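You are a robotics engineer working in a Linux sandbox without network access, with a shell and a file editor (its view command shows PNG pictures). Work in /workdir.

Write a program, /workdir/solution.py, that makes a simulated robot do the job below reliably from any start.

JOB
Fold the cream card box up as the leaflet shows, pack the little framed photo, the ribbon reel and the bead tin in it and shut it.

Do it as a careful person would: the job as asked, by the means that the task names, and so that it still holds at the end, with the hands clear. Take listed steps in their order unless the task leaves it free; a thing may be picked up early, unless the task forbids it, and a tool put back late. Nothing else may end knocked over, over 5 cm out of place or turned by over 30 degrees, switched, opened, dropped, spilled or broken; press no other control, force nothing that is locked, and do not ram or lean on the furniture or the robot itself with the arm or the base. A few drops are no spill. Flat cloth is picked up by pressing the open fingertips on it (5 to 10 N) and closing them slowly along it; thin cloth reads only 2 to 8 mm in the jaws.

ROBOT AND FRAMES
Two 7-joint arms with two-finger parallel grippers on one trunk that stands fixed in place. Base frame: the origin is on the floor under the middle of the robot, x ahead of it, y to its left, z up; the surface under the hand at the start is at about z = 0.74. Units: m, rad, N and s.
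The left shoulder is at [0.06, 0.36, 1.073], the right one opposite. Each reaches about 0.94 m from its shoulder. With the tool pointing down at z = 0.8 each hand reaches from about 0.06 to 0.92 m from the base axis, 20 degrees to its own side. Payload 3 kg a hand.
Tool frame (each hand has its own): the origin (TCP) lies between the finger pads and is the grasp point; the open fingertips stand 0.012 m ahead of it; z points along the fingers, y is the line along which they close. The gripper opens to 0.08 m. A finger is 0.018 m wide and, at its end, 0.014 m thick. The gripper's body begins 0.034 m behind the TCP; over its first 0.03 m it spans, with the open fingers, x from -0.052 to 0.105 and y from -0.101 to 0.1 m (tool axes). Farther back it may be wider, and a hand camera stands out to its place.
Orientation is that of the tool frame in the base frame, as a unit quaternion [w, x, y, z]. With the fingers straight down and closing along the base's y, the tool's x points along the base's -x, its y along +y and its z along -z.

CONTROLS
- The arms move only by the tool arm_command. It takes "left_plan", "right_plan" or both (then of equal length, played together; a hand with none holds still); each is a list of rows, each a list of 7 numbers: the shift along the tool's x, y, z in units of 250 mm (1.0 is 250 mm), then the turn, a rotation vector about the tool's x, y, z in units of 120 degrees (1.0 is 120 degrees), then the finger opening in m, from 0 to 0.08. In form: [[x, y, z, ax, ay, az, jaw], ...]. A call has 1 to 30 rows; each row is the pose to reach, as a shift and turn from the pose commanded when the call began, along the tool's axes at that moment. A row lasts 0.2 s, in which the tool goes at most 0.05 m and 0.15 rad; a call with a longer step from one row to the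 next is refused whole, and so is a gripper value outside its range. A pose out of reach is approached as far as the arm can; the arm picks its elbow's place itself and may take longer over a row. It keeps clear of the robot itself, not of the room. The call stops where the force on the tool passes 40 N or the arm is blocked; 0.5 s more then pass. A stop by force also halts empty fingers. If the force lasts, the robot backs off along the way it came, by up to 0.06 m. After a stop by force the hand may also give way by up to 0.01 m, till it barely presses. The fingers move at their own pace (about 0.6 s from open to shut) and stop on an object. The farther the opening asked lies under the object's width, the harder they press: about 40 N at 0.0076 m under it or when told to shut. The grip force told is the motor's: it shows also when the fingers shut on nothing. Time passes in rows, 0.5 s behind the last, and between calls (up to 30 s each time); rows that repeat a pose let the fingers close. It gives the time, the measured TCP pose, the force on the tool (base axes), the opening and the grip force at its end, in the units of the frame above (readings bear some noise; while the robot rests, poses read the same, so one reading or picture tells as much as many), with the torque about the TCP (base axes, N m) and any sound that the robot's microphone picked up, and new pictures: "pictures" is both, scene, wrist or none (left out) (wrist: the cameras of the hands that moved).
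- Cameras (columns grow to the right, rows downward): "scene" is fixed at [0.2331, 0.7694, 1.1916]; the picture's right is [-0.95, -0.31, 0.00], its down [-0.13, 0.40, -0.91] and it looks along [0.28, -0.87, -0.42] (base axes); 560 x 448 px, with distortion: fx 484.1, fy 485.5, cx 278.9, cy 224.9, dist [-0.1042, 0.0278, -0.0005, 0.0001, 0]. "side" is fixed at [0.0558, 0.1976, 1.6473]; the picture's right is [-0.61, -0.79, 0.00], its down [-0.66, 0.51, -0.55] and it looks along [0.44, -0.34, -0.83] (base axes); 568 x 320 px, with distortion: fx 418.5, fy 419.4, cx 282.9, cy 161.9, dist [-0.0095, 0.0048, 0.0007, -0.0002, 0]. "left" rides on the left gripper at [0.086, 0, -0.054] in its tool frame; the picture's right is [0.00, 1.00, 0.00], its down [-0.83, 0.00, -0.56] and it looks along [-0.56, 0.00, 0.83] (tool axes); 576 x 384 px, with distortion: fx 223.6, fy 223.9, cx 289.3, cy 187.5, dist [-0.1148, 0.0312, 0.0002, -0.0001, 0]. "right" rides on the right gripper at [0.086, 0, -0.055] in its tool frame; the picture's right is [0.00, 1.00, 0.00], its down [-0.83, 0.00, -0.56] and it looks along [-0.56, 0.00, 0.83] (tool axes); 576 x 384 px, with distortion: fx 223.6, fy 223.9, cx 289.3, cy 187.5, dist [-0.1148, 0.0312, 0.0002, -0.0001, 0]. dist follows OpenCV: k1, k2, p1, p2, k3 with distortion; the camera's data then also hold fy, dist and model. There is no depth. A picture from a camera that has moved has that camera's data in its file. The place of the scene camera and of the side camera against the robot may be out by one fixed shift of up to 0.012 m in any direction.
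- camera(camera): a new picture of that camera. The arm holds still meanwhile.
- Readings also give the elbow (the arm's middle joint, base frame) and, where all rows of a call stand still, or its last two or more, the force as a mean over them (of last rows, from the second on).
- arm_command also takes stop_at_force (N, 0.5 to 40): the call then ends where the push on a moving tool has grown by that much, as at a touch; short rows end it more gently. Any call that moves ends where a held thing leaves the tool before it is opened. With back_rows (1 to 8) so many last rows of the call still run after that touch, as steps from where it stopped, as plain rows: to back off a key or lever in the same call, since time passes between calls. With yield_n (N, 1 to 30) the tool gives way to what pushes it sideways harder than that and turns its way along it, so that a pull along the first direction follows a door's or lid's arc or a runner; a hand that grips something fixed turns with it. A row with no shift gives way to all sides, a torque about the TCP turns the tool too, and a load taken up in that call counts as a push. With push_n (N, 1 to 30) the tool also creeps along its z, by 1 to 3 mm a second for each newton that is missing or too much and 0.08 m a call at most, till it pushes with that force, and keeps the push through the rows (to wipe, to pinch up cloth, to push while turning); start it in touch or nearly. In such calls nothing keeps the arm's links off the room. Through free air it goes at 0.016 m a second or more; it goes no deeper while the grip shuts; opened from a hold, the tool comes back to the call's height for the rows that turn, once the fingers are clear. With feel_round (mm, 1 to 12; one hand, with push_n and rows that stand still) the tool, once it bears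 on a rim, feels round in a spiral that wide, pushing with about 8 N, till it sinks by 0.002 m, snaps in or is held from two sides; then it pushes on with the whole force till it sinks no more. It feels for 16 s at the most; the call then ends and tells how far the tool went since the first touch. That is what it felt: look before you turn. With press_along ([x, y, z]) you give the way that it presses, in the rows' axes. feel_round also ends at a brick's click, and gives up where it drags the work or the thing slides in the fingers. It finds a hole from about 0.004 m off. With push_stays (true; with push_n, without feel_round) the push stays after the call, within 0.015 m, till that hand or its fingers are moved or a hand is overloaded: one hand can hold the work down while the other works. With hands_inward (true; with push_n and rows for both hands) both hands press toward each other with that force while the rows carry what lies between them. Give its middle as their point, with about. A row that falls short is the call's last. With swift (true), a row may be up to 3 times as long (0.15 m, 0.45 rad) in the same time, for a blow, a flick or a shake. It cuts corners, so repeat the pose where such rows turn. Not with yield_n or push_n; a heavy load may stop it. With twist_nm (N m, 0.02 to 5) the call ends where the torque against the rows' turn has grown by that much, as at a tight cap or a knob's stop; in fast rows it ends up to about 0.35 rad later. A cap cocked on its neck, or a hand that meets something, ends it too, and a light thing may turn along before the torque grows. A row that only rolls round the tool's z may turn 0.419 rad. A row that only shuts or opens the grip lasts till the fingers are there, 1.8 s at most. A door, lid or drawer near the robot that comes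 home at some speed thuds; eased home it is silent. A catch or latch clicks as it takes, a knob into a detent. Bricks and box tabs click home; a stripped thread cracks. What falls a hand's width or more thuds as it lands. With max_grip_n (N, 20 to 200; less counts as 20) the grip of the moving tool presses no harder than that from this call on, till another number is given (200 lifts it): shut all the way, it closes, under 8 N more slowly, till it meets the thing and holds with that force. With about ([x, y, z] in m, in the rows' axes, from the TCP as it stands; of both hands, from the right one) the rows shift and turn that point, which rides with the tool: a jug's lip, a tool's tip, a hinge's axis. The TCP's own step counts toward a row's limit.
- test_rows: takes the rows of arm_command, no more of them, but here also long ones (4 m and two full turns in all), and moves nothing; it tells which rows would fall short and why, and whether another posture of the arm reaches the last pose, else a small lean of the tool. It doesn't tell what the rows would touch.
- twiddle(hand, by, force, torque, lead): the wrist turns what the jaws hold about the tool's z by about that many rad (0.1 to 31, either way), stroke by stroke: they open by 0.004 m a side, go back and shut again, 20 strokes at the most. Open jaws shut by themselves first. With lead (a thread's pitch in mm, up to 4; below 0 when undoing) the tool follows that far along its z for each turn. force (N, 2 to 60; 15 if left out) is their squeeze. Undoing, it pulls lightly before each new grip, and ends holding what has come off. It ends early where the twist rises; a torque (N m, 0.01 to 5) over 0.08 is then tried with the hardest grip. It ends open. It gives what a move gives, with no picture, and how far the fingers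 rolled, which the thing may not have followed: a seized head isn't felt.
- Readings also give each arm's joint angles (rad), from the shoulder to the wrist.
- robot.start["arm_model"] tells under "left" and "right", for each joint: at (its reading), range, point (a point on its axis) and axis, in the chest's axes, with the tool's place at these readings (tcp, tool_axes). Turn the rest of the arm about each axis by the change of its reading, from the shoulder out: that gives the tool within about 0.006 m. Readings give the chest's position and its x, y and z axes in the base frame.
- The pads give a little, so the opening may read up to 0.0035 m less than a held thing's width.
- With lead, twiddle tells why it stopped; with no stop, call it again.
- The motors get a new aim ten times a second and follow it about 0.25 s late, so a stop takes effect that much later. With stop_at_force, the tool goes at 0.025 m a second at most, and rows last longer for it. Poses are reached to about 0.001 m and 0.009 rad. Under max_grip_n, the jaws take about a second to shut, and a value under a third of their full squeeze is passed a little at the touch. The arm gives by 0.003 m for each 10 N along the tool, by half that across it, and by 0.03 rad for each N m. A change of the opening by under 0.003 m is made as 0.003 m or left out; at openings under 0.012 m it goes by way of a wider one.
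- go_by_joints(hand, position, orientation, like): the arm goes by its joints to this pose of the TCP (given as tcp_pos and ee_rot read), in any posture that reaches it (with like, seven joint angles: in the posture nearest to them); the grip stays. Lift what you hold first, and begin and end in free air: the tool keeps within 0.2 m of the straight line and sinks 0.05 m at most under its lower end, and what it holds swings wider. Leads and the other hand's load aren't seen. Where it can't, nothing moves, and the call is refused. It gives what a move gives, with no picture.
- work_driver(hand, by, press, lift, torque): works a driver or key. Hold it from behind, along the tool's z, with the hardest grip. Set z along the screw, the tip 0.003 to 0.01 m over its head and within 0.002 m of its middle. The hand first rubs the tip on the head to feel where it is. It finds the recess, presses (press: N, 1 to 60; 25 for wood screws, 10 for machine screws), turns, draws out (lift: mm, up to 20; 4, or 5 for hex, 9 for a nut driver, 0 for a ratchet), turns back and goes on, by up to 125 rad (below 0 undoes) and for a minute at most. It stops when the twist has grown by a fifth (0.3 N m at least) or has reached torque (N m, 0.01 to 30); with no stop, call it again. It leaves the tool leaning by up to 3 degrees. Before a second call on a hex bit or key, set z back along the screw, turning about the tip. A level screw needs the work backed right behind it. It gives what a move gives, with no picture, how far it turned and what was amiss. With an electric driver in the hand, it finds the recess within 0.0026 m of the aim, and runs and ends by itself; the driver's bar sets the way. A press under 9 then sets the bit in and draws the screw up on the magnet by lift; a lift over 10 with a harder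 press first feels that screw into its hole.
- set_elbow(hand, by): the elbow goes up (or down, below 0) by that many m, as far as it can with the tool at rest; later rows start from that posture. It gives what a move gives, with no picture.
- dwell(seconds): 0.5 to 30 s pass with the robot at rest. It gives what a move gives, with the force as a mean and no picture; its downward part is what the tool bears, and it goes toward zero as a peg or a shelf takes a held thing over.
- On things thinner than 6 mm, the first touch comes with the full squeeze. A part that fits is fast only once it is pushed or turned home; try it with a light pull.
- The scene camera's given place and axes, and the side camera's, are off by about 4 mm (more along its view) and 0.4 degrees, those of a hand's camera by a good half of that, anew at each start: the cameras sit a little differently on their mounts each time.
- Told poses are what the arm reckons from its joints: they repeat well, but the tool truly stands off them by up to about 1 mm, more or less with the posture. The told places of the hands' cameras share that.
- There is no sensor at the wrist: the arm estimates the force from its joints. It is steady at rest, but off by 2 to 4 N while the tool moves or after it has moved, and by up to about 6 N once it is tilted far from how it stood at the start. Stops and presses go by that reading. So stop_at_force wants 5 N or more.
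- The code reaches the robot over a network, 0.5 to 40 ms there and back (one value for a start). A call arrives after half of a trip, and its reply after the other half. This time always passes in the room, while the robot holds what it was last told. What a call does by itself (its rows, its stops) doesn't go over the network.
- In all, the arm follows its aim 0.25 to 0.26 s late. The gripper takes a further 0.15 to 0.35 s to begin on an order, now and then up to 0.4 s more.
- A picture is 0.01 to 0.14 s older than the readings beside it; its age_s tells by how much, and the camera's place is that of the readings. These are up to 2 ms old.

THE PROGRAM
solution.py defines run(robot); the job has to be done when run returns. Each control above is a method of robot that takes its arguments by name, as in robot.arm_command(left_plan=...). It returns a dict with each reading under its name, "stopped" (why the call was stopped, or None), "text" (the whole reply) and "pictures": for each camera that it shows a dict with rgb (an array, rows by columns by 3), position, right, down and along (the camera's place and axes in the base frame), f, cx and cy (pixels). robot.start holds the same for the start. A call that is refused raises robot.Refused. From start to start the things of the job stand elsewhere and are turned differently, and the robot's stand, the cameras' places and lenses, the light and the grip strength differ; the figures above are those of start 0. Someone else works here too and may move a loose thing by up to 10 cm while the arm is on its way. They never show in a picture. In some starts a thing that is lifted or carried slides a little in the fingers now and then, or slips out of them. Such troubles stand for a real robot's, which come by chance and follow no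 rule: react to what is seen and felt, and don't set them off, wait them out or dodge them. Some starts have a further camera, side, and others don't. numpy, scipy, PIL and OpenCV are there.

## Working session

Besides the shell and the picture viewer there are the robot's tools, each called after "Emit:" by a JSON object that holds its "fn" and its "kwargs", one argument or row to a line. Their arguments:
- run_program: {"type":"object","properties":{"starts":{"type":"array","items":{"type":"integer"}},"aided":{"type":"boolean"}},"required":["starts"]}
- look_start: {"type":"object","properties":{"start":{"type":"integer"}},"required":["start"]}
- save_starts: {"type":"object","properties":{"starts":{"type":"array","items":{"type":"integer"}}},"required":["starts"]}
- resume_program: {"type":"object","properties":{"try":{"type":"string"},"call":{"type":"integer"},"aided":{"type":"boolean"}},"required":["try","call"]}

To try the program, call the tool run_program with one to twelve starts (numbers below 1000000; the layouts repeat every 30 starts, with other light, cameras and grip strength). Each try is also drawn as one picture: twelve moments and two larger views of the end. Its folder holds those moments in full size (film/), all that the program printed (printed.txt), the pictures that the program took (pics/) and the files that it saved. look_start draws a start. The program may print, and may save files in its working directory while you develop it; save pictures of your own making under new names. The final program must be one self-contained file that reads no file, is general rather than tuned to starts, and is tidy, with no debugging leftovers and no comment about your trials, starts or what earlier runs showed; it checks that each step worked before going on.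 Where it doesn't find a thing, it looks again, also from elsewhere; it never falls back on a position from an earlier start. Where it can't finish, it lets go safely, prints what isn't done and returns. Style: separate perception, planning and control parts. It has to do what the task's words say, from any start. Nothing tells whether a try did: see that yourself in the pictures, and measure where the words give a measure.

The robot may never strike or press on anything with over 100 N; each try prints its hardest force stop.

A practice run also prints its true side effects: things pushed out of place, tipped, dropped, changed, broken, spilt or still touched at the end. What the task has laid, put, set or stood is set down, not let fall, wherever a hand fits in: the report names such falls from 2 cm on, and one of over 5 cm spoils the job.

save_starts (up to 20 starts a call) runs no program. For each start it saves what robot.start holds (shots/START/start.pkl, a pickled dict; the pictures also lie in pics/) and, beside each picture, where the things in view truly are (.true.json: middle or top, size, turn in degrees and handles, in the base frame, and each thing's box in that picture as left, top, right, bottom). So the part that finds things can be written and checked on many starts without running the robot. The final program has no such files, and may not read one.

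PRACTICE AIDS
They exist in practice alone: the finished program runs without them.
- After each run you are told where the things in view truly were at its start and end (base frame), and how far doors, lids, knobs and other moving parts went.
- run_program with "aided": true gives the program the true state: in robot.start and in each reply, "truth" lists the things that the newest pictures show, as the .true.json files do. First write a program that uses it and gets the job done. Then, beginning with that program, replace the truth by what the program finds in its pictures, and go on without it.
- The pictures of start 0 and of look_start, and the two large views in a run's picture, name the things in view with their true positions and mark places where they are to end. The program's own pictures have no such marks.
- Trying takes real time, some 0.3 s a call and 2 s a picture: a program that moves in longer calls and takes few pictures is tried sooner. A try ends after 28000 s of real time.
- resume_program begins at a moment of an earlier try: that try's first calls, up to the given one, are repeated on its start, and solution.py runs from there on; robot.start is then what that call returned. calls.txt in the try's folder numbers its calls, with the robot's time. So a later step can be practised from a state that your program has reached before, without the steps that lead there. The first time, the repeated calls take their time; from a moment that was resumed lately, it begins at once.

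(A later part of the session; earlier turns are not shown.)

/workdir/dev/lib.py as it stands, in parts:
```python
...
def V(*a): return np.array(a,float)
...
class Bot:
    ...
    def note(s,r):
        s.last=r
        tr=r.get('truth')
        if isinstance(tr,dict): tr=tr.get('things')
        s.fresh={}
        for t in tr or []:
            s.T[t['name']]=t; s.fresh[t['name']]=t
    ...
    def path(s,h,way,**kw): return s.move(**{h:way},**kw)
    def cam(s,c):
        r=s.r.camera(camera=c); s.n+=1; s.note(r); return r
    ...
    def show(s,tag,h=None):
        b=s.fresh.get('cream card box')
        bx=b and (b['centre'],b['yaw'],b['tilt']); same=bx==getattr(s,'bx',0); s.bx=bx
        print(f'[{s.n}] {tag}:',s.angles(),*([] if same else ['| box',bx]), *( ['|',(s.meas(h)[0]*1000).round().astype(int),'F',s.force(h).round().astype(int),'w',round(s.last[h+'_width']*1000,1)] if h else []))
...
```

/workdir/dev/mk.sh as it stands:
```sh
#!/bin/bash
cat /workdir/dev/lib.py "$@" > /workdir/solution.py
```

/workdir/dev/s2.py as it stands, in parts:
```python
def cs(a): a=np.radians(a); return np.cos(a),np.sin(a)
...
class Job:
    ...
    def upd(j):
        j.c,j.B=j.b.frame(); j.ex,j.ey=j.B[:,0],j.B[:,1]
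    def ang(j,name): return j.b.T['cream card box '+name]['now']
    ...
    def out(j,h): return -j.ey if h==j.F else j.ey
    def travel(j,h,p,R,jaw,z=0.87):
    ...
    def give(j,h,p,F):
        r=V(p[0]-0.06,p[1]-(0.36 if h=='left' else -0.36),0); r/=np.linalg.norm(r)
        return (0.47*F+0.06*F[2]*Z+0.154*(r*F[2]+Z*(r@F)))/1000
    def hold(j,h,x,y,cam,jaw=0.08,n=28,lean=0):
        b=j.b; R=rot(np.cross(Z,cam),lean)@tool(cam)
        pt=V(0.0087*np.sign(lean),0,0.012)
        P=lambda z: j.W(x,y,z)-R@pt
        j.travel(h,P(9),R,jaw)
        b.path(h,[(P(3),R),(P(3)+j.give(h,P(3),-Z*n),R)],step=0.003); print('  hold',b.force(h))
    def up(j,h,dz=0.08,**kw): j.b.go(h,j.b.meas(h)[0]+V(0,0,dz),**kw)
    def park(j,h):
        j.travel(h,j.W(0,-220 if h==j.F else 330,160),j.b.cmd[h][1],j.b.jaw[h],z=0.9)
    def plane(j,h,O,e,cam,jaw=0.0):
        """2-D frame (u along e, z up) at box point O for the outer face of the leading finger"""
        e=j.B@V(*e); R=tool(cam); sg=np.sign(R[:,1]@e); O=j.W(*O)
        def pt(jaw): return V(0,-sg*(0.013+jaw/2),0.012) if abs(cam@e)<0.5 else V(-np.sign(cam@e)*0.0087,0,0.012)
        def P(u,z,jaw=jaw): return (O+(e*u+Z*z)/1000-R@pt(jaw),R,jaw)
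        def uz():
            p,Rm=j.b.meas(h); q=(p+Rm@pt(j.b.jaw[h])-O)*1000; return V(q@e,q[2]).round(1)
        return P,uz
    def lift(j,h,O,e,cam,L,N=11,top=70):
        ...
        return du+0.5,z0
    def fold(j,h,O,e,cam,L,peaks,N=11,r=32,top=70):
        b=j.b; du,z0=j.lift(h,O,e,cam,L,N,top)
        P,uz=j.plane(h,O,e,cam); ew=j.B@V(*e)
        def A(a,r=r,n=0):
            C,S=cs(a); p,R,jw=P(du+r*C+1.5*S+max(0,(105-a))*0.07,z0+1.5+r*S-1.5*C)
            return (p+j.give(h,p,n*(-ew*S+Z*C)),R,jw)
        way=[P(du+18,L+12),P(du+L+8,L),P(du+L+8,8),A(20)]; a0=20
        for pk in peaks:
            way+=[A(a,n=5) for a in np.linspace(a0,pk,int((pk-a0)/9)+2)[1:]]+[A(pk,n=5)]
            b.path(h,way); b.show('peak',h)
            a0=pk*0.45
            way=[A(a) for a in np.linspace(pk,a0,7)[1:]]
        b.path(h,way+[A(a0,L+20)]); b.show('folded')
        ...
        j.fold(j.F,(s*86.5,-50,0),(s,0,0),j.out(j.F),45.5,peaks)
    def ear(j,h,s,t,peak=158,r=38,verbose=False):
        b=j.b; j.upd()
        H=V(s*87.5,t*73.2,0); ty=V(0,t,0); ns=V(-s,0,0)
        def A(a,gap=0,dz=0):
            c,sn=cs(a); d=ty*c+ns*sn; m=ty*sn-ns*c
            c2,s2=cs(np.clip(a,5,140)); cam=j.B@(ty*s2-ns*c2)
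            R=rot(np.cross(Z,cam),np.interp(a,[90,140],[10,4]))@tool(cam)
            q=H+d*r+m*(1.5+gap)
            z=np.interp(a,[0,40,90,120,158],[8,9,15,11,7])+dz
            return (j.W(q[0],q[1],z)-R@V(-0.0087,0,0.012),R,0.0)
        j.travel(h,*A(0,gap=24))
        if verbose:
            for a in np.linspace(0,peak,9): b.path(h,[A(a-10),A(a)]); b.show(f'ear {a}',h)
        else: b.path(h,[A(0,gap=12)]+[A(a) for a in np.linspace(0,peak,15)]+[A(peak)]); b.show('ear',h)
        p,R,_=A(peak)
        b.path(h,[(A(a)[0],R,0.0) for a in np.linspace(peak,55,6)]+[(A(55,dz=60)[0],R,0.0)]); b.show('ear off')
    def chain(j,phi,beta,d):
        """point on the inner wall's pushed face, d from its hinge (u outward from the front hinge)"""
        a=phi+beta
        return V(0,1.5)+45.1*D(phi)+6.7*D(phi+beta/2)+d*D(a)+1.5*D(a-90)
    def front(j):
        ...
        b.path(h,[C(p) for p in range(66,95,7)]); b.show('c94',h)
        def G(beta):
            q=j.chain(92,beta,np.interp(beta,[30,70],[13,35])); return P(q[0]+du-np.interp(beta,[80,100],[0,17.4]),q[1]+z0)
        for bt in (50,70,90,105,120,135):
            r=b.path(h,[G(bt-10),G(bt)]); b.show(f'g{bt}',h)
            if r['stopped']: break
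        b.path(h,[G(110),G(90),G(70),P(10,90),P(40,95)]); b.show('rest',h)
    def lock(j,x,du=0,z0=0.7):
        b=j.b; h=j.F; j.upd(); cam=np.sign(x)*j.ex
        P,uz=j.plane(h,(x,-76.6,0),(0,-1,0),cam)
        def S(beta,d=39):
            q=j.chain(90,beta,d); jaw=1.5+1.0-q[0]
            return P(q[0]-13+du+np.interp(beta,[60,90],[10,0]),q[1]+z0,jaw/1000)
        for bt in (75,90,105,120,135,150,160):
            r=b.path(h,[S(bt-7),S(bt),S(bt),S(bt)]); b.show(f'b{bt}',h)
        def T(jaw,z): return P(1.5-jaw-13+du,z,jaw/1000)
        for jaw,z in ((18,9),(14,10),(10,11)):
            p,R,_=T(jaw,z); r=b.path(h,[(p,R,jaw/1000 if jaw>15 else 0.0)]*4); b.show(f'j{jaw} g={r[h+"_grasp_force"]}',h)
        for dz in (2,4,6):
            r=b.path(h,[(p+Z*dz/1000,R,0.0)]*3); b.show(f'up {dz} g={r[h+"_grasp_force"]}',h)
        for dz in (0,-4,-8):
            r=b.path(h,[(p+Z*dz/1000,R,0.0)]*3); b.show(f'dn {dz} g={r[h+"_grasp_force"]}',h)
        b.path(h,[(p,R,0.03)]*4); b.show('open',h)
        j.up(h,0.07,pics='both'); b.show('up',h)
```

View /workdir/runs/036_start5/pics/000_side.png

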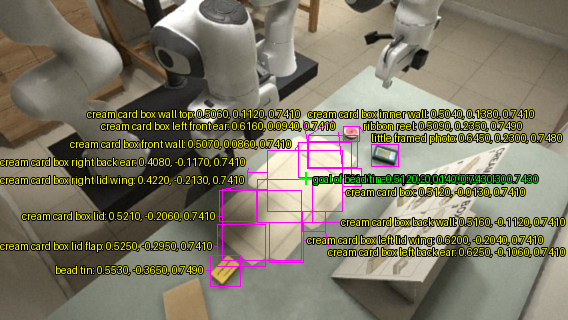

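View /workdir/runs/036_start5/pics/000_scene.png

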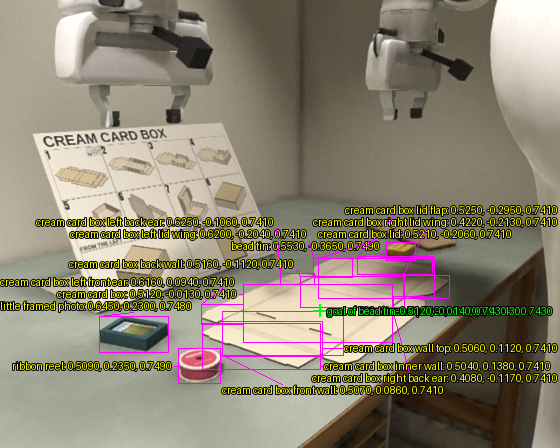

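```bash
cd /workdir; grep -l "dwell" runs/*/solution.py; for d in $(grep -l "dwell" runs/*/solution.py); do dd=$(dirname $d); echo == $dd; grep -n "dwell" $d | head -3; tail -25 $dd/printed.txt | cut -c1-200; done; head -12 runs/035_start5/calls.txt
```

```text
runs/005_start9/solution.py
runs/006_start9/solution.py
runs/007_start9/solution.py
runs/008_start9/solution.py
runs/018_start5/solution.py
runs/022_start29/solution.py
runs/023_start29/solution.py
== runs/005_start9
109:    robot.dwell(seconds=5); b.cam('scene'); b.show('later')
   ! 3 stopped in row 4 (right hand): the force on the tool changed by as much as was asked; the commanded pose now lies on the row's line, as far along as the tool got
[3] touch: Rs=0 Ls=0 RFe=-0 RBe=0 LBe=0 F=-0 T=-0 B=0 L=-0 Rw=-0 Lw=0 | box ([0.62, 0.025, 0.741], 179.0, 0) | [ 0.6191 -0.0453  0.757 ] F [ 1.  -1.1  1. ] w 0.04
[4] hold: Rs=0 Ls=0 RFe=-0 RBe=0 LBe=0 F=-0 T=-0 B=0 L=-0 Rw=-0 Lw=0 | box ([0.621, 0.025, 0.741], 179.0, 0) | [ 0.6197 -0.0444  0.7563] F [-6.5 -8.5 26.4] w 0.04
[5] above: Rs=0 Ls=0 RFe=-0 RBe=0 LBe=0 F=-0 T=-0 B=0 L=-0 Rw=-0 Lw=0 | box ([0.621, 0.026, 0.741], 179.0, 0) | [0.4707 0.0671 0.7588] F [-0.4 -1.6 -0.4] w 0.04
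   ! 6 stopped in row 6 (left hand): the force on the tool changed by as much as was asked; the commanded pose now lies on the row's line, as far along as the tool got
[6] touch: Rs=0 Ls=0 RFe=-0 RBe=0 LBe=0 F=-0 T=-0 B=0 L=-0 Rw=-0 Lw=-0 | box ([0.621, 0.026, 0.741], 179.0, 0) | [0.4704 0.0676 0.7524] F [0.6 0.  0. ] w 0.04
[7] up: Rs=0 Ls=0 RFe=-0 RBe=0 LBe=0 F=-0 T=-0 B=0 L=-0 Rw=-0 Lw=-0 | box ([0.621, 0.026, 0.741], 179.0, 0) | [0.4705 0.0675 0.7526] F [0.6 0.1 0. ] w 0.04
   ! 8 stops so far: 1, the hardest at 40 N | stopped in row 4 (left hand): the force on the tool passed its limit at 40 N (the readings are from after the stop); the commanded pose is now the measure
[8] edge: Rs=0 Ls=0 RFe=-0 RBe=0 LBe=0 F=0 T=-0 B=0 L=-0 Rw=-0 Lw=-0 | box ([0.621, 0.026, 0.741], 179.0, 0) | [0.4725 0.0678 0.7522] F [ 0.6 -0.6 -0.8] w 0.04
148.2244980310835 12.599999999999977
   ! 9 stops so far: 1, the hardest at 40 N
[9] press: Rs=0 Ls=0 RFe=-0 RBe=0 LBe=0 F=0 T=-0 B=0 L=-0 Rw=-0 Lw=-0 | box ([0.621, 0.026, 0.741], 179.0, 0) | [0.4749 0.0673 0.7525] F [ 1.   0.6 -1.1] w 0.04
   ! 10 stops so far: 1, the hardest at 40 N
[10] arc: Rs=0 Ls=0 RFe=-0 RBe=0 LBe=0 F=0 T=-0 B=0 L=-0 Rw=0 Lw=-0 | box ([0.621, 0.026, 0.741], 179.0, 0) | [0.4782 0.0673 0.7694] F [ 0.1 -0.8 -0.7] w 0.04
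   ! 11 stops so far: 1, the hardest at 40 N
[11] arc: Rs=0 Ls=0 RFe=-0 RBe=0 LBe=0 F=0 T=-0 B=0 L=-0 Rw=0 Lw=0 | box ([0.621, 0.026, 0.741], 179.0, 0) | [0.4835 0.0666 0.7795] F [-0.1 -1.6 -1. ] w 0.04
   ! 12 stops so far: 1, the hardest at 40 N
[12] arc: Rs=0 Ls=0 RFe=-0 RBe=0 LBe=0 F=0 T=-0 B=0 L=-0 Rw=0 Lw=0 | box ([0.621, 0.026, 0.741], 179.0, 0) | [0.4909 0.0672 0.7875] F [-0.8 -1.   0.2] w 0.04
   ! 13 stops so far: 1, the hardest at 40 N
[13] off: Rs=0 Ls=0 RFe=-0 RBe=0 LBe=0 F=0 T=-0 B=0 L=-0 Rw=0 Lw=0 | box ([0.621, 0.026, 0.741], 179.0, 0) | [0.4609 0.0678 0.7879] F [ 0.5 -0.5 -0.2] w 0.04
[14] later: Rs=0 Ls=0 RFe=-0 RBe=0 LBe=0 F=0 T=-0 B=0 L=-0 Rw=0 Lw=-0 | box ([0.621, 0.026, 0.741], 179.0, 0)
== runs/006_start9
109:    robot.dwell(seconds=5); b.cam('scene'); b.show('later')
   ! 3 stopped in row 4 (right hand): touch
[3] touch:  | box ([0.62, 0.025, 0.741], 179.0, 0) | [ 0.6191 -0.0453  0.757 ] F [ 1.  -1.1  1. ] w 0.04
[4] hold:  | box ([0.621, 0.025, 0.741], 179.0, 0) | [ 0.6199 -0.0444  0.7563] F [-6.9 -8.9 27.9] w 0.0398
[5] above:  | box ([0.621, 0.026, 0.741], 179.0, 0) | [0.4705 0.0673 0.7585] F [-0.6 -1.6 -0.1] w 0.04
   ! 6 stopped in row 5 (left hand): touch
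[6] touch:  | box ([0.621, 0.026, 0.741], 179.0, 0) | [0.4701 0.0679 0.7526] F [-0.1 -1.2 -1.3] w 0.04
[7] up:  | box ([0.621, 0.026, 0.741], 179.0, 0) | [0.4712 0.0676 0.7529] F [-0.4 -1.3 -1. ] w 0.04
   ! 8 stopped in row 15 (left hand): touch
[8] edge:  | box ([0.621, 0.026, 0.741], 179.0, 0) | [0.481  0.0669 0.7529] F [-1.6 -2.1 -0.6] w 0.04
139.7100854564606 13.300000000000022
[9] press:  | box ([0.622, 0.026, 0.741], 179.0, 0) | [0.4814 0.067  0.7529] F [-7.  -2.6  0.2] w 0.04
[10] arc: Rs=2 | box ([0.622, 0.026, 0.741], 179.0, 0) | [0.4864 0.0676 0.7696] F [ 0.  -1.6  1.3] w 0.04
[11] arc: Rs=2 | box ([0.622, 0.027, 0.741], 179.0, 0) | [0.4921 0.0671 0.7806] F [-0.3 -1.7 -0.4] w 0.04
   ! 12 left hand out of reach, approached as far as the arm can: row 2 (row 2: the arm would meet the other arm; short by 0.005 m and 0.0 rad)
[12] arc: Rs=2 | box ([0.622, 0.027, 0.741], 179.0, 0) | [0.493  0.0672 0.7819] F [ 0.3 -1.3 -0.2] w 0.04
[13] off: Rs=2 | box ([0.622, 0.027, 0.741], 179.0, 0) | [0.4611 0.0679 0.7882] F [-0.2 -1.6 -0.2] w 0.04
[14] later: Rs=2 | box ([0.622, 0.027, 0.741], 179.0, 0)
== runs/007_start9
107:    robot.dwell(seconds=5); b.cam('scene'); b.show('later')
   ! 11 left hand out of reach, approached as far as the arm can: row 1 (row 1: the arm would meet the other arm; short by 0.022 m and 0.0 rad)
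[11] arc2:  | box ([0.621, 0.026, 0.741], 179.0, 0) | [0.4651 0.0393 0.7895] F [-0.3 -1.3 -1.1] w 0.04
   ! 12 left hand out of reach, approached as far as the arm can: row 1 (row 1: the arm would meet the other arm; short by 0.022 m and 0.0 rad)
[12] arc4:  | box ([0.621, 0.026, 0.741], 179.0, 0) | [0.4651 0.0393 0.7895] F [-0.6 -1.5 -1.1] w 0.04
   ! 13 left hand out of reach, approached as far as the arm can: row 1 (row 1: the arm would meet the other arm; short by 0.023 m and 0.0 rad)
[13] arc6:  | box ([0.621, 0.026, 0.741], 179.0, 0) | [0.4651 0.0393 0.7895] F [-0.5 -1.3 -1.3] w 0.04
   ! 14 left hand out of reach, approached as far as the arm can: row 1 (row 1: the arm would meet the other arm; short by 0.023 m and 0.0 rad)
[14] arc8:  | box ([0.621, 0.026, 0.741], 179.0, 0) | [0.4651 0.0393 0.7895] F [-0.5 -1.4 -1.3] w 0.04
   ! 15 left hand out of reach, approached as far as the arm can: row 1 (row 1: the arm would meet the other arm; short by 0.024 m and 0.0 rad)
[15] arc10:  | box ([0.622, 0.026, 0.741], 179.0, 0) | [0.4651 0.0393 0.7895] F [-0.4 -1.6 -1.3] w 0.04
   ! 16 left hand out of reach, approached as far as the arm can: row 1 (row 1: the arm would meet the other arm; short by 0.024 m and 0.0 rad)
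[16] arc12:  | box ([0.622, 0.026, 0.741], 179.0, 0) | [0.4651 0.0393 0.7895] F [-0.5 -1.5 -1.3] w 0.04
   ! 17 left hand out of reach, approached as far as the arm can: row 1 (row 1: the arm would meet the other arm; short by 0.026 m and 0.0 rad)
[17] arc15:  | box ([0.622, 0.026, 0.741], 179.0, 0) | [0.4651 0.0392 0.7896] F [-0.5 -1.4 -1.1] w 0.04
   ! 18 left hand out of reach, approached as far as the arm can: row 1 (row 1: the arm would meet the other arm; short by 0.027 m and 0.0 rad)
[18] arc18:  | box ([0.622, 0.026, 0.741], 179.0, 0) | [0.4651 0.0393 0.7895] F [-0.5 -1.4 -1.1] w 0.04
   ! 19 left hand out of reach, approached as far as the arm can: row 1 (row 1: the arm would meet the other arm; short by 0.028 m and 0.0 rad)
[19] arc21:  | box ([0.622, 0.026, 0.741], 179.0, 0) | [0.4651 0.0392 0.7896] F [-0.6 -1.4 -1.2] w 0.04
   ! 20 left hand out of reach, approached as far as the arm can: row 1 (row 1: the arm would meet the other arm; short by 0.03 m and 0.0 rad)
[20] arc25:  | box ([0.622, 0.026, 0.741], 179.0, 0) | [0.4651 0.0393 0.7895] F [-0.5 -1.4 -1. ] w 0.04
   ! 21 left hand out of reach, approached as far as the arm can: row 1 (row 1: the arm would meet the other arm; short by 0.034 m and 0.0 rad)
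[21] arc30:  | box ([0.622, 0.026, 0.741], 179.0, 0) | [0.4651 0.0393 0.7895] F [-0.4 -1.4 -1.3] w 0.04
   ! 22 left hand out of reach, approached as far as the arm can: row 1 (row 1: the arm would meet the other arm; short by 0.034 m and 0.0 rad)
[22] off:  | box ([0.622, 0.026, 0.741], 179.0, 0) | [0.4651 0.0392 0.7895] F [-0.4 -1.4 -1.3] w 0.04
[23] later:  | box ([0.622, 0.027, 0.741], 179.0, 0)
== runs/008_start9
107:    robot.dwell(seconds=5); b.cam('scene'); b.show('later')
   ! 3 stopped in row 4 (right hand): touch
[4] hold:  | box ([0.621, 0.026, 0.741], 179.0, 0) | [ 0.64   -0.0364  0.757 ] F [-7.5 -9.3 25.4] w 0.04
   ! 6 stopped in row 6 (left hand): touch
[6] touch:  | box ([0.621, 0.026, 0.741], 179.0, 0) | [0.4717 0.0623 0.7526] F [ 0.1 -0.5 -1.2] w 0.04
   ! 8 stopped in row 14 (left hand): touch
[8] edge:  | box ([0.622, 0.027, 0.741], 179.0, 0) | [0.4819 0.0629 0.7527] F [-1.5 -1.3 -1.4] w 0.04
[9] press:  | box ([0.622, 0.027, 0.741], 179.0, 0) | [0.4823 0.0626 0.7528] F [-8.8  3.8  1.6] w 0.0394
[10] arc2: Rs=1.1 | box ([0.623, 0.027, 0.741], 179.0, 0) | [0.4827 0.0625 0.7537] F [-8.3  1.5 -0.4] w 0.0398
[11] arc4: Rs=2.2 | box ([0.623, 0.027, 0.741], 179.0, 0) | [0.4828 0.0625 0.7547] F [-7.1  1.1 -1.3] w 0.0398
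[12] arc6: Rs=4.1 | box ([0.623, 0.027, 0.741], 179.0, 0) | [0.483  0.0628 0.756 ] F [-7.5  0.6 -1.6] w 0.0398
[13] arc8: Rs=5.7 | box ([0.623, 0.028, 0.741], 179.0, 0) | [0.4836 0.0631 0.7573] F [-6.4  1.5 -1.9] w 0.0398
[14] arc10: Rs=1.0 | box ([0.623, 0.028, 0.741], 179.0, 0) | [0.487  0.0619 0.7612] F [-0.1 -1.6 -2.1] w 0.04
[15] arc12: Rs=1.0 | box ([0.623, 0.028, 0.741], 179.0, 0) | [0.487  0.0626 0.7632] F [ 0.3 -0.9 -1.6] w 0.04
[16] arc15: Rs=1.0 | box ([0.623, 0.028, 0.741], 179.0, 0) | [0.4883 0.0619 0.7657] F [-0.1 -0.4 -0.3] w 0.04
[17] arc18: Rs=1.0 | box ([0.624, 0.028, 0.741], 179.0, 0) | [0.4883 0.0627 0.7678] F [ 0.5 -0.6 -1.1] w 0.04
[18] arc21: Rs=1.0 | box ([0.624, 0.028, 0.741], 179.0, 0) | [0.4892 0.0623 0.7695] F [-0.9 -0.9 -0.9] w 0.04
[19] arc25: Rs=1.0 | box ([0.624, 0.028, 0.741], 179.0, 0) | [0.4899 0.0619 0.7729] F [-0.4 -1.4 -1.5] w 0.04
[20] arc30: Rs=1.0 | box ([0.624, 0.028, 0.741], 179.0, 0) | [0.4922 0.0624 0.7764] F [ 0.1 -1.5 -2.3] w 0.04
[21] off: Rs=1.0 | box ([0.624, 0.028, 0.741], 179.0, 0) | [0.4601 0.063  0.7781] F [ 0.3 -1.1  0.2] w 0.04
[22] later: Rs=1.0 | box ([0.624, 0.028, 0.741], 179.0, 0)
== runs/018_start5
149:        r=robot.dwell(seconds=t); b.note(r); q=j.loc(h,pt); F=j.B.T@b.force(h)
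   -15 77.6 u=11.7 z=32.0 Fu=1.4 Fz=0.3
   -30 66.8 u=19.8 z=29.1 Fu=1.0 Fz=-0.2
   rest 51.6 u=52.4 z=37.6 Fu=-1.4 Fz=1.4
   rest+5 51.6 u=52.4 z=37.5 Fu=-1.3 Fz=1.4
at 120 119.0 u=-13.2 z=30.3 Fu=5.0 Fz=-0.1
   -15 105.9 u=-6.4 z=33.2 Fu=2.1 Fz=1.0
   -30 89.7 u=2.7 z=33.7 Fu=1.8 Fz=2.6
   rest 63.0 u=49.7 z=40.3 Fu=0.3 Fz=-0.2
   rest+5 63.0 u=49.8 z=40.3 Fu=0.3 Fz=-0.2
at 150 140.1 u=-22.7 z=22.8 Fu=7.9 Fz=6.3
   -15 134.5 u=-20.3 z=25.7 Fu=2.9 Fz=1.2
   -30 120.2 u=-14.0 z=30.4 Fu=1.9 Fz=2.2
   rest 76.4 u=40.9 z=48.1 Fu=-0.9 Fz=0.6
   rest+5 76.4 u=40.9 z=48.1 Fu=-0.9 Fz=0.5
at 165 147.1 u=-25.3 z=19.4 Fu=6.4 Fz=15.5
   -15 154.5 u=-27.7 z=15.9 Fu=9.7 Fz=11.7
   -30 151.1 u=-26.3 z=18.3 Fu=3.4 Fz=4.8
   rest 88.4 u=26.5 z=53.2 Fu=1.4 Fz=1.1
   rest+5 88.4 u=26.5 z=53.2 Fu=1.4 Fz=1.2
at 165 154.5 u=-27.1 z=15.7 Fu=9.2 Fz=12.3
   held 10 154.6 u=-27.5 z=15.7 Fu=8.2 Fz=12.6
   -15 150.9 u=-26.1 z=18.1 Fu=6.4 Fz=2.8
   -30 140.7 u=-22.5 z=23.2 Fu=0.8 Fz=2.7
   rest 92.4 u=13.4 z=57.7 Fu=-0.4 Fz=-0.2
   rest+5 92.4 u=13.5 z=57.7 Fu=-0.4 Fz=-0.1
== runs/022_start29
219:        r=robot.dwell(seconds=0.5); b.note(r)
(0, 0, 0) [3.  0.1 7.3] [ 9.9  6.6 34.2] [ 0.563 -0.058]
(0, 2, 0) [0. 0. 0.] [11.2  2.1 32.8] [ 0.563 -0.058]
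   ! 19 stopped in row 4 (left hand): the force on the tool passed its limit at 41 N (the readings are from after the stop); the commanded pose is now the measured one
(0, -2, 0) [ 0.4 -0.1 -0.2] [-0.9  1.3  2.9] [ 0.562 -0.058]
(0, 0, 0) [0. 0. 0.] [-0.3  2.1 16.5] [ 0.562 -0.058]
(0, 0, 2) [ 3.1 -0.6  5.5] [ 6.   0.4 23.5] [ 0.562 -0.058]
free [-0.1 -0.3  0.1] [ 0.4 -0.1 -0.9] [ 0.56  -0.057]
2 [-0.1 -0.5  2.3] [-1.  -1.2  2.9] [ 0.56  -0.057]
(0, 0, 0) [ 2.8 -0.5  7.2] [ 2.  -1.5 12.8] [ 0.56  -0.057]
(2, 0, 0) [ 0.9 -0.5  7.1] [-2.7 -3.4 14.5] [ 0.56  -0.057]
(-2, 0, 0) [-0.1  0.   0. ] [ 5.9 -2.4 12.1] [ 0.56  -0.057]
(0, 0, 0) [ 2.1 -0.2  6.8] [ 5.  -4.3 27.1] [ 0.56  -0.057]
(0, 2, 0) [ 2.1 -2.2  6.8] [ 4.3 -8.6 27.8] [ 0.56  -0.057]
(0, -2, 0) [2.1 1.8 6.8] [ 5.4  0.8 26.4] [ 0.56  -0.057]
(0, 0, 0) [ 2.1 -0.2  6.8] [ 4.8 -3.9 26.9] [ 0.56  -0.057]
(0, 0, 2) [ 2.1 -0.2  4.8] [ 6.6 -3.6 22.3] [ 0.56  -0.057]
  hold [-9.7 -5.8 24.6]
free [-1.   0.1 -2.3] [-2.5 -0.2  1.1] [ 0.56  -0.057]
3 [-1.7  0.5  3.3] [-8.1  1.7 14.9] [ 0.56  -0.057]
slide [-3.6 -9.9 11.1]
slide [-0.3 -4.   3.5] [-3.7 -9.8 10.6] [ 0.56  -0.056]
slide [-1.6 10.9 13.8]
slide [1.7 4.6 3.2] [-0.9 10.5 13.5] [ 0.561 -0.056]
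slide [-0.9 -9.1 11.4]
slide [ 0.  -4.4  3.4] [ 0.  -8.4 11. ] [ 0.561 -0.056]
== runs/023_start29
219:        r=robot.dwell(seconds=0.5); b.note(r)
(0, 0, 0) [ 2.4 -0.8  6.4] [ 0.9 -0.3 12.3] [-4. -4.  2.]
(0, 0, 2) [ 2.4 -0.8  4.4] [ 2.1 -1.5  7.7] [-4. -1.  2.]
(0, 0, -1) [ 2.4 -0.8  7.3] [ 0.2  0.5 14.7] [-4. -4.  2.]
free [ 0.2 -0.1  0. ] [-1.8  0.3  1.7] [-1.  1.  1.]
2 [ 0.3 -0.4  2.7] [-2.2  2.   5.7] [-1.  1.  2.]
(0, 0, 0) [ 2.2 -0.3  6.6] [ 0.   2.8 11.7] [-3. -3.  2.]
(2, 0, 0) [ 0.7 -0.6  6.5] [-5.8  4.2 14.4] [-3. -0.  2.]
(-2, 0, 0) [ 3.9 -0.6  6.6] [ 4.   1.2 11.8] [-4. -7.  2.]
(0, 0, 0) [ 1.9 -0.6  6.6] [-0.6  3.  13.1] [-3. -3.  2.]
(0, 2, 0) [ 1.9 -2.6  6.6] [ 1.8 -2.1 10.1] [-7. -4.  2.]
(0, -2, 0) [1.9 1.3 6.6] [-2.2  5.3 14. ] [-1. -1.  2.]
(0, 0, 0) [ 1.9 -0.7  6.6] [ 0.3  2.6 11.3] [-3. -3.  2.]
(0, 0, 2) [ 1.9 -0.7  4.6] [1.4 1.9 9.4] [-3. -3.  2.]
(0, 0, -1) [ 1.9 -0.7  7.6] [-0.6  2.7 13.2] [-3. -3.  2.]
free [-0.2 -0.1  0. ] [0.6 0.7 0.8] [ 0.  0. -1.]
2 [ 0.4 -0.   2.3] [-1.8 -0.3  2.8] [ 0.  0. -1.]
(0, 0, 0) [ 2.3 -0.   6.2] [-0.2 -1.3 11.5] [ 0. -6. -1.]
(2, 0, 0) [ 0.4 -0.   6.1] [-6.2 -1.5 13.3] [ 0. -3. -1.]
(-2, 0, 0) [ 4.1 -0.   6.2] [4.5 0.3 9.6] [  2. -10.  -1.]
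(0, 0, 0) [ 2.2 -0.   6.2] [-0.1 -1.3 11.2] [ 0. -6. -1.]
(0, 2, 0) [ 2.2 -2.   6.2] [-1.9 -4.1 12.3] [ 0. -6. -1.]
(0, -2, 0) [2.2 2.  6.2] [ 0.4  3.3 10.9] [ 2. -7. -1.]
(0, 0, 0) [ 2.2 -0.   6.2] [-1.   0.6 11.7] [ 3. -6. -1.]
(0, 0, 2) [ 2.2 -0.   4.2] [0.8 1.1 7. ] [ 3. -6. -1.]
(0, 0, -1) [ 2.2 -0.   7.1] [-2.3  0.4 13.9] [ 3. -6. -1.]
1 3.2 s arm_command
2 6.5 s arm_command
3 8.8 s arm_command
4 13.9 s arm_command
5 15.3 s arm_command
6 17.0 s arm_command
7 18.7 s arm_command
8 21.4 s arm_command
9 22.6 s arm_command
10 23.3 s arm_command
11 27.2 s arm_command
12 29.3 s arm_command
```

```bash
cd /workdir; cat > dev/e6.py <<'EOF'
def run(robot):
    j=Job(robot); b=j.b; h=j.F; s=j.near
    P,uz=j.plane(h,(s*86.5,-50,0),(s,0,0),j.out(h)); ew=j.B@V(s,0,0); L=45.5; du=-0.5; z0=0.7
    b.path(h,[P(18,L+12),P(L+8,L)],free=True); b.path(h,[P(L+8,20)],free=True)
    def A(a,n=0):
        r=np.interp(a,[105,140],[32,41]); C,S=cs(a); p,R,jw=P(du+r*C+1.5*S+max(0,(105-a))*0.07,z0+1.5+r*S-1.5*C)
        return (p+j.give(h,p,n*(-ew*S+Z*C)),R,jw)
    way=[P(L+8,8),A(20)]; a0=20
    for pk,n,t in ((137,7,10),(137,7,30),(137,7,30),(137,7,0.5),(137,7,0.5)):
        b.path(h,way+[A(a,np.interp(a,[120,pk],[4,n])) for a in np.linspace(a0,pk,int((pk-a0)/9)+2)[1:]]+[A(pk,n)]*2); b.show(f'peak {pk}',h)
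        b.note(robot.dwell(seconds=t)); b.show(f'dwell {t}',h)
        a0=55; way=[]
        b.path(h,[A(a) for a in np.linspace(pk,a0,9)[1:]]); b.show('   rest')
    b.note(robot.dwell(seconds=30)); b.show('later')
EOF
sh dev/mk.sh dev/s2.py dev/e6.py
```

```text
(no output)
```

Emit:
{"fn": "resume_program", "kwargs": {
  "try": "032_start5",
  "call": 8,
  "aided": true
}}

```text
start 5: the program ran to its end; ended at 154 s after 18 calls; force stops 0; side effects: gb box is still touched; gb box lid is still touched; picture: runs/037_start5/film.png
truly, at the start (base frame, m): cream card box middle [0.512, -0.013, 0.741], turned -177.0 degrees; little framed photo middle [0.645, 0.23, 0.748], turned -71.0 degrees; cream card box inside top [0.512, -0.014, 0.743], turned -177.0 degrees; ribbon reel middle [0.509, 0.235, 0.749], turned -103.0 degrees; bead tin middle [0.553, -0.365, 0.749], turned -85.0 degrees; cream card box lid middle [0.521, -0.206, 0.741], turned to 0.0 degrees (shut 90.0, open 0.0); cream card box right lid wing middle [0.422, -0.213, 0.741], turned to 0.0 degrees (shut 90.0, open 0.0); cream card box back wall middle [0.516, -0.112, 0.741], turned to -0.0 degrees (shut 90.0, open 0.0); cream card box lid flap middle [0.525, -0.295, 0.741], turned to 0.0 degrees (shut 90.0, open 0.0); cream card box right back ear middle [0.408, -0.117, 0.741], turned to 0.0 degrees (shut 90.0, open 0.0); cream card box left front ear middle [0.616, 0.094, 0.741], turned to -0.0 degrees (shut 90.0, open 0.0); cream card box inner wall middle [0.504, 0.138, 0.741], turned to 0.0 degrees (shut 90.0, open 0.0); cream card box left lid wing middle [0.62, -0.204, 0.741], turned to 0.0 degrees (shut 90.0, open 0.0); cream card box wall top middle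 [0.506, 0.112, 0.741], turned to -0.0 degrees (shut 90.0, open 0.0); cream card box front wall middle [0.507, 0.086, 0.741], turned to -0.0 degrees (shut 90.0, open 0.0); cream card box left back ear middle [0.625, -0.106, 0.741], turned to 0.0 degrees (shut 90.0, open 0.0)
truly, at the end (base frame, m): cream card box middle [0.514, -0.012, 0.741], turned -178.0 degrees; little framed photo middle [0.645, 0.23, 0.748], turned -71.0 degrees; cream card box inside top [0.514, -0.014, 0.743], turned -178.0 degrees; ribbon reel middle [0.509, 0.235, 0.749], turned -103.0 degrees; bead tin middle [0.553, -0.365, 0.749], turned -85.0 degrees; cream card box back wall middle [0.518, -0.111, 0.741], turned to 0.0 degrees (shut 90.0, open 0.0); cream card box right side middle [0.424, -0.016, 0.764], turned to 82.2 degrees (shut 90.0, open 0.0); cream card box right front ear middle [0.42, 0.086, 0.764], turned to -0.7 degrees (shut 90.0, open 0.0); cream card box right back ear middle [0.428, -0.114, 0.764], turned to -0.7 degrees (shut 90.0, open 0.0); cream card box lid middle [0.521, -0.205, 0.741], turned to 0.0 degrees (shut 90.0, open 0.0); cream card box left back ear middle [0.626, -0.107, 0.742], turned to 0.1 degrees (shut 90.0, open 0.0); cream card box front wall middle [0.51, 0.087, 0.742], turned to -0.0 degrees (shut 90.0, open 0.0); cream card box left lid wing middle [0.62, -0.205, 0.742], turned to 0.2 degrees (shut 90.0, open 0.0); cream card box right lid wing middle [0.422, -0.212, 0.742], turned to 0.2 degrees (shut 90.0, open 0.0); cream card box left side middle [0.623, -0.008, 0.742], turned to 0.1 degrees (shut 90.0, open 0.0); cream card box wall top middle [0.509, 0.113, 0.742], turned to -0.0 degrees (shut 90.0, open 0.0)
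truly, parts that move: cream card box lid turns from 90 (shut) to 0 (open) degrees: 0 at the start, 0 to 0 on the way, 0 at the end; cream card box right lid wing turns from 90 (shut) to 0 (open) degrees: 0 at the start, 0 to 0.2 on the way, 0.2 at the end; cream card box back wall turns from 90 (shut) to 0 (open) degrees: -0 at the start, -0 to -0 on the way, 0 at the end; cream card box lid flap turns from 90 (shut) to 0 (open) degrees: 0 at the start, 0 to 0 on the way, 0 at the end; cream card box right back ear turns from 90 (shut) to 0 (open) degrees: 0 at the start, -8.5 to 0.1 on the way, -0.7 at the end; cream card box left front ear turns from 90 (shut) to 0 (open) degrees: -0 at the start, -0 to -0 on the way, -0 at the end; cream card box inner wall turns from 90 (shut) to 0 (open) degrees: 0 at the start, 0 to 0 on the way, -0 at the end; cream card box left lid wing turns from 90 (shut) to 0 (open) degrees: 0 at the start, 0 to 0.2 on the way, 0.2 at the end
[3] peak 137: Rs=138 RFe=-7 RBe=-7 | box ([0.513, -0.012, 0.741], -178.0, 0) | [440  36 780] F [-8  0  3] w 0.0
[3] dwell 10: Rs=138 RFe=-8 RBe=-8 | [440  36 780] F [-7  1  3] w 0.0
[4]    rest: Rs=82
[5] peak 137: Rs=138 RFe=-7 RBe=-6 | [440  36 780] F [-8  0  3] w 0.0
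[5] dwell 30: Rs=138 RFe=-8 RBe=-8 | box ([0.514, -0.012, 0.741], -178.0, 0) | [441  36 781] F [-6  0  3] w 0.0
[6]    rest: Rs=82
[7] peak 137: Rs=137 RFe=-5 RBe=-5 | [440  36 780] F [-6  0  2] w 0.0
[7] dwell 30: Rs=138 RFe=-6 RBe=-6 | [440  36 781] F [-5  0  3] w 0.0
[8]    rest: Rs=82
[9] peak 137: Rs=137 RFe=-5 RBe=-5 | [440  36 781] F [-7  0  2] w 0.0
[9] dwell 0.5: Rs=137 RFe=-6 RBe=-6 | [440  36 781] F [-7  0  2] w 0.0
[10]    rest: Rs=82
[11] peak 137: Rs=137 RFe=-5 RBe=-5 | [440  36 780] F [-9  0  3] w 0.0
[11] dwell 0.5: Rs=137 RFe=-6 RBe=-6 | [440  36 780] F [-8  0  3] w 0.0
[12]    rest: Rs=82
[12] later: Rs=82
```

```bash
cd /workdir; python3 - <<'EOF'
s=open('dev/s2.py').read()
a=s.index("    def fold(j,"); b_=s.index("    def ear(j,")
s=s[:a]+'''    def wait(j,t): j.b.note(j.r.dwell(seconds=t)); j.b.n+=1
    def fold(j,h,O,e,cam,L,pk,N=11,top=70,npk=12,t=8):
        b=j.b; du,z0=j.lift(h,O,e,cam,L,N,top)
        P,uz=j.plane(h,O,e,cam); ew=j.B@V(*e)
        def A(a,n=0,r=None):
            r=r or np.interp(a,[105,140],[L-13.5,L-4.5])
            C,S=cs(a); p,R,jw=P(du+r*C+1.5*S+max(0,(105-a))*0.07,z0+1.5+r*S-1.5*C)
            return (p+j.give(h,p,n*(-ew*S+Z*C)),R,jw)
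        way=[P(du+18,L+12),P(du+L+8,L),P(du+L+8,8),A(20)]
        b.path(h,way+[A(a,np.interp(a,[120,pk],[4,npk])) for a in np.linspace(20,pk,int((pk-20)/9)+2)[1:]]+[A(pk,npk)]*2); b.show('peak',h)
        j.wait(t); b.show('held',h)
        b.path(h,[A(a) for a in np.linspace(pk,60,9)[1:]]+[A(60,r=L+20)]); b.show('folded')
    def side(j,s,pk=147):
        j.upd()
        j.fold(j.F,(s*86.5,-50,0),(s,0,0),j.out(j.F),45.5,pk)
'''+s[b_:]
s=s.replace("j.travel(h,*A(0,gap=24))","j.travel(h,*A(0,gap=34))")
s=s.replace("        p,R,_=A(peak)\n","        j.wait(8); b.show('held',h)\n        p,R,_=A(peak)\n")
a=s.index("        def G(beta):"); b_=s.index("    def lock(j,")
s=s[:a]+'''        def G(beta):
            q=j.chain(92,beta,np.interp(beta,[30,70],[13,25])); return P(q[0]+du,q[1]+z0)
        b.path(h,[G(40),G(50),G(60)]); b.show('g60',h)
        j.wait(8); b.show('held',h)
        b.path(h,[G(40),P(30,75),P(55,75),P(60,120)]); b.show('rest',h)
'''+s[b_:]
open('dev/s2.py','w').write(s)
EOF
cat > dev/e5.py <<'EOF'
def run(robot):
    j=Job(robot); b=j.b
    for s in (j.near,-j.near):
        j.upd(); j.hold(j.Bk,0,97,-s*j.ex); j.side(s)
        j.park(j.F)
    if min(j.ang('left side'),j.ang('right side'))<40: return
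    j.park(j.Bk); j.upd(); j.hold(j.F,0,-150,-j.ey,jaw=0.06,n=15)
    for s in (1,-1): j.ear(j.Bk,s,1,peak=150)
    j.park(j.F); j.upd(); j.hold(j.Bk,0,200,j.ey,jaw=0.06,n=15)
    for s in (1,-1): j.ear(j.F,s,-1,peak=150)
    j.park(j.F); j.upd()
    j.hold(j.Bk,0,97,-j.near*j.ex,n=24)
    j.front()
    j.park(j.F); j.park(j.Bk)
    b.cam('scene'); b.show('end'); b.cam('side'); b.show('end')
EOF
sh dev/mk.sh dev/s2.py dev/e5.py
```

```text
(no output)
```

Emit:
{"fn": "run_program", "kwargs": {
  "starts": [5],
  "aided": true
}}

```text
start 5: the program ran to its end; ended at 219 s after 69 calls; force stops 0; side effects: none; picture: runs/038_start5/film.png
truly, at the start (base frame, m): cream card box middle [0.512, -0.013, 0.741], turned -177.0 degrees; little framed photo middle [0.645, 0.23, 0.748], turned -71.0 degrees; cream card box inside top [0.512, -0.014, 0.743], turned -177.0 degrees; ribbon reel middle [0.509, 0.235, 0.749], turned -103.0 degrees; bead tin middle [0.553, -0.365, 0.749], turned -85.0 degrees; cream card box lid middle [0.521, -0.206, 0.741], turned to 0.0 degrees (shut 90.0, open 0.0); cream card box right lid wing middle [0.422, -0.213, 0.741], turned to 0.0 degrees (shut 90.0, open 0.0); cream card box back wall middle [0.516, -0.112, 0.741], turned to -0.0 degrees (shut 90.0, open 0.0); cream card box lid flap middle [0.525, -0.295, 0.741], turned to 0.0 degrees (shut 90.0, open 0.0); cream card box right back ear middle [0.408, -0.117, 0.741], turned to 0.0 degrees (shut 90.0, open 0.0); cream card box left front ear middle [0.616, 0.094, 0.741], turned to -0.0 degrees (shut 90.0, open 0.0); cream card box inner wall middle [0.504, 0.138, 0.741], turned to 0.0 degrees (shut 90.0, open 0.0); cream card box left lid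 wing middle [0.62, -0.204, 0.741], turned to 0.0 degrees (shut 90.0, open 0.0); cream card box wall top middle [0.506, 0.112, 0.741], turned to -0.0 degrees (shut 90.0, open 0.0); cream card box front wall middle [0.507, 0.086, 0.741], turned to -0.0 degrees (shut 90.0, open 0.0); cream card box left back ear middle [0.625, -0.106, 0.741], turned to 0.0 degrees (shut 90.0, open 0.0)
truly, at the end (base frame, m): cream card box middle [0.508, -0.013, 0.741], turned -177.0 degrees; little framed photo middle [0.645, 0.23, 0.748], turned -71.0 degrees; cream card box inside top [0.508, -0.014, 0.743], turned -177.0 degrees; ribbon reel middle [0.509, 0.235, 0.749], turned -103.0 degrees; bead tin middle [0.553, -0.365, 0.749], turned -85.0 degrees; cream card box inner wall middle [0.502, 0.095, 0.806], turned to 6.9 degrees (shut 90.0, open 0.0); cream card box lid flap middle [0.523, -0.295, 0.742], turned to 0.1 degrees (shut 90.0, open 0.0); cream card box wall top middle [0.502, 0.092, 0.781], turned to 25.4 degrees (shut 90.0, open 0.0); cream card box front wall middle [0.503, 0.078, 0.759], turned to 52.2 degrees (shut 90.0, open 0.0); cream card box left front ear middle [0.566, 0.063, 0.768], turned to 91.9 degrees (shut 90.0, open 0.0); cream card box lid middle [0.518, -0.206, 0.742], turned to 0.0 degrees (shut 90.0, open 0.0); cream card box right front ear middle [0.443, 0.056, 0.768], turned to 92.3 degrees (shut 90.0, open 0.0); cream card box left lid wing middle [0.617, -0.203, 0.742], turned to 0.2 degrees (shut 90.0, open 0.0); cream card box right lid wing middle [0.419, -0.214, 0.742], turned to 0.2 degrees (shut 90.0, open 0.0); cardboard base middle [0.608, -0.512, 0.745], turned 70.0 degrees; cream card box left side middle [0.598, -0.008, 0.764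], turned to 81.1 degrees (shut 90.0, open 0.0)
truly, parts that move: cream card box lid turns from 90 (shut) to 0 (open) degrees: 0 at the start, 0 to 0 on the way, 0 at the end; cream card box right lid wing turns from 90 (shut) to 0 (open) degrees: 0 at the start, 0 to 0.2 on the way, 0.2 at the end; cream card box back wall turns from 90 (shut) to 0 (open) degrees: -0 at the start, -0.1 to -0 on the way, 0 at the end; cream card box lid flap turns from 90 (shut) to 0 (open) degrees: 0 at the start, 0 to 0.1 on the way, 0.1 at the end; cream card box right back ear turns from 90 (shut) to 0 (open) degrees: 0 at the start, -27.9 to 157.6 on the way, 93.3 at the end; cream card box left front ear turns from 90 (shut) to 0 (open) degrees: -0 at the start, -27.9 to 155.6 on the way, 91.9 at the end; cream card box inner wall turns from 90 (shut) to 0 (open) degrees: 0 at the start, 0 to 20.6 on the way, 6.9 at the end; cream card box left lid wing turns from 90 (shut) to 0 (open) degrees: 0 at the start, 0 to 0.2 on the way, 0.2 at the end
3  33 774] F [-11  -2   7] w 0.0
[11] folded: Rs=87 RFe=-13 RBe=-13
  hold [-5.4 -1.9 33.4]
  edge 0.9 [44.7  2.5] [ 8.1 -2.6  1.4]
[20] lift [16.2 42.9]: Rs=86 Ls=66 RBe=-13 | box ([0.511, -0.012, 0.741], -177.0, 0) | [626  42 795] F [6 1 4] w 0.0
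[21] peak: Rs=86 Ls=143 LFe=-17 RBe=-13 LBe=-17 | box ([0.51, -0.012, 0.741], -177.0, 0) | [578  41 777] F [13  1  6] w 0.0
[22] held: Rs=86 Ls=146 LFe=-28 RBe=-13 LBe=-28 | [576  41 776] F [11  1  5] w 0.0
[23] folded: Rs=86 Ls=86 LFe=-12 RBe=-13 LBe=-12
  hold [-2.2 -0.6 18.6]
[30] ear: Rs=84 Ls=86 RFe=-12 LFe=-12 RBe=158 | box ([0.51, -0.013, 0.742], -177.0, 0) | [452 -63 759] F [ 0 -1  0] w 0.0
[31] held: Rs=83 Ls=86 RFe=-12 LFe=-12 RBe=158 | box ([0.509, -0.013, 0.742], -177.0, 0) | [452 -63 759] F [0 0 0] w 0.0
[32] ear off: Rs=82 RFe=-12 LFe=-12 RBe=93 LBe=-12
[35] ear: Rs=82 Ls=83 RFe=-12 LFe=-12 RBe=93 LBe=155 | [572 -57 760] F [-2 -1  0] w 0.0
[36] held: Rs=82 Ls=83 RFe=-12 LFe=-12 RBe=93 LBe=155 | box ([0.51, -0.013, 0.742], -177.0, 0) | [572 -57 760] F [-1 -1  0] w 0.0
[37] ear off: Ls=83 RFe=-12 LFe=-12 RBe=93 LBe=92
  hold [-1.2 -0.9 20.7]
[43] ear: Rs=83 RFe=156 RBe=93 | box ([0.509, -0.012, 0.742], -177.0, 0) | [447  32 759] F [-1 -1  2] w 0.0
[44] held: Rs=83 RFe=156 RBe=93 | [447  32 759] F [-1 -1  2] w 0.0
[45] ear off: Rs=82 RFe=92 RBe=93
[48] ear: Ls=82 LFe=156 LBe=92 | [566  38 759] F [-2  0  1] w 0.0
[49] held: Ls=82 LFe=156 LBe=92 | [566  38 759] F [-1  0  2] w 0.0
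[50] ear off: Ls=81 RFe=92 LFe=92
  hold [ 0.9 -1.5 30.6]
  edge 0.5 [47.1  0.7] [-0.8  7.2  1.5]
[58] lift [20.3 44.2]: Rs=82 Ls=81 RFe=92 LFe=92 RBe=93 LBe=92 T=45 I=21 | box ([0.509, -0.012, 0.741], -177.0, 0) | [500 146 796] F [-1 10 10] w 0.0
[59] off: Rs=82 Ls=81 RBe=93 LBe=92 T=17 I=5 | [498 189 807] F [-1  0  2] w 0.0
[60] c35: Rs=82 Ls=81 RFe=92 RBe=93 LBe=92 F=18 T=38 I=14 | [451 135 808] F [-3  3 -1] w 0.0
[61] c59: Rs=82 Ls=81 RFe=92 LFe=92 RBe=93 LBe=92 F=38 T=54 I=16 | [453 100 813] F [-1  4  2] w 0.0
[62] c94: Rs=82 Ls=81 RFe=92 LFe=92 RBe=93 LBe=92 F=83 T=42 I=12 | [455  61 817] F [-1  1  3] w 0.0
[63] g60: Rs=82 Ls=81 RFe=104 LFe=102 RBe=93 LBe=92 F=92 T=42 I=11 | [456  50 816] F [-1  5  2] w 0.0
[64] held: Rs=82 Ls=81 RFe=104 LFe=103 RBe=93 LBe=92 F=92 T=42 I=11 | [456  50 816] F [1 4 2] w 0.0
[65] rest: Rs=82 Ls=81 RFe=92 RBe=93 LBe=92 F=52 T=25 I=7 | [452 131 871] F [0 0 2] w 0.0
[68] end: Ls=81 RFe=92 LFe=92 F=52 T=25 I=7 | box ([0.508, -0.013, 0.741], -177.0, 0)
[69] end: Ls=81 RFe=92 LFe=92 F=52 T=25 I=7
```

```bash
cd /workdir; python3 - <<'EOF'
s=open('dev/s2.py').read()
s+='''
    def nudge(j,h,s,y=-35,a=94):
        b=j.b; j.upd(); P,uz=j.plane(h,(s*86.5,y,0),(s,0,0),j.out(h))
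        j.travel(h,*P(22,30))
        u=45.5*cs(a)[0]+1.5-17*0.27
        b.path(h,[P(8,30),P(u+3,30),P(u,30),P(u,30),P(u,30)]); b.show('nudge',h)
        b.path(h,[P(u+4,30),P(14,30),P(14,70)]); b.show('nudged')
    def roll(j,x,du,z0,depth=18):
        b=j.b; h=j.F; cam=j.near*j.ex
        P,uz=j.plane(h,(x,-76.6,0),(0,-1,0),cam)
        def C(phi,beta,jaw=0.03):
            if phi+beta<105: q=j.chain(phi,beta,46)+V(0.27*depth,-depth)
            else: q=j.chain(phi,beta,46-depth/0.966)
            return P(q[0]+du,max(3,q[1]+z0),jaw)
        b.path(h,[P(112,55,0.03),P(112,12,0.03),P(110,4,0.03),C(0,25)]); b.show('under',h)
        for ph in (10,20,30,45,60,75,87):
            b.path(h,[C(p,np.interp(p,[0,30,87],[25,45,50])) for p in (ph-7,ph-3,ph)]); b.show(f'c{ph}',h)
        for bt in (70,90):
            b.path(h,[C(87,bt-10),C(87,bt)]); b.show(f'b{bt}',h)
        d0=46-depth/0.966-13
        def S(beta):
            q=j.chain(88,beta,np.interp(beta,[90,150],[d0,38])); jaw=max(30 if beta<110 else 0,1.5+3.0-q[0])
            return P(q[0]-13+du,q[1]+z0,jaw/1000)
        for bt in (105,120,135,150,160):
            r=b.path(h,[S(bt-10),S(bt-5),S(bt),S(bt)]); b.show(f'b{bt}',h)
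'''
open('dev/s2.py','w').write(s)
EOF
cat > dev/e6.py <<'EOF'
def run(robot):
    j=Job(robot); b=j.b; h=j.F
    j.up(h,0.02)
    for s in (-1,1): j.nudge(h,s)
    j.park(j.F); j.upd()
    j.hold(j.Bk,-38*j.near,97,-j.near*j.ex,n=24); j.upd()
    du,z0=j.lift(h,(0,-125,0),(0,-1,0),j.near*j.ex,46.5)
    P,uz=j.plane(h,(0,-76.6,0),(0,-1,0),j.near*j.ex)
    b.path(h,[P(70,62),P(112,55)]); b.show('off',h)
    print(du,z0)
    j.roll(38*j.near,du,z0)
    b.cam('scene')
EOF
sh dev/mk.sh dev/s2.py dev/e6.py
```

```text
(no output)
```

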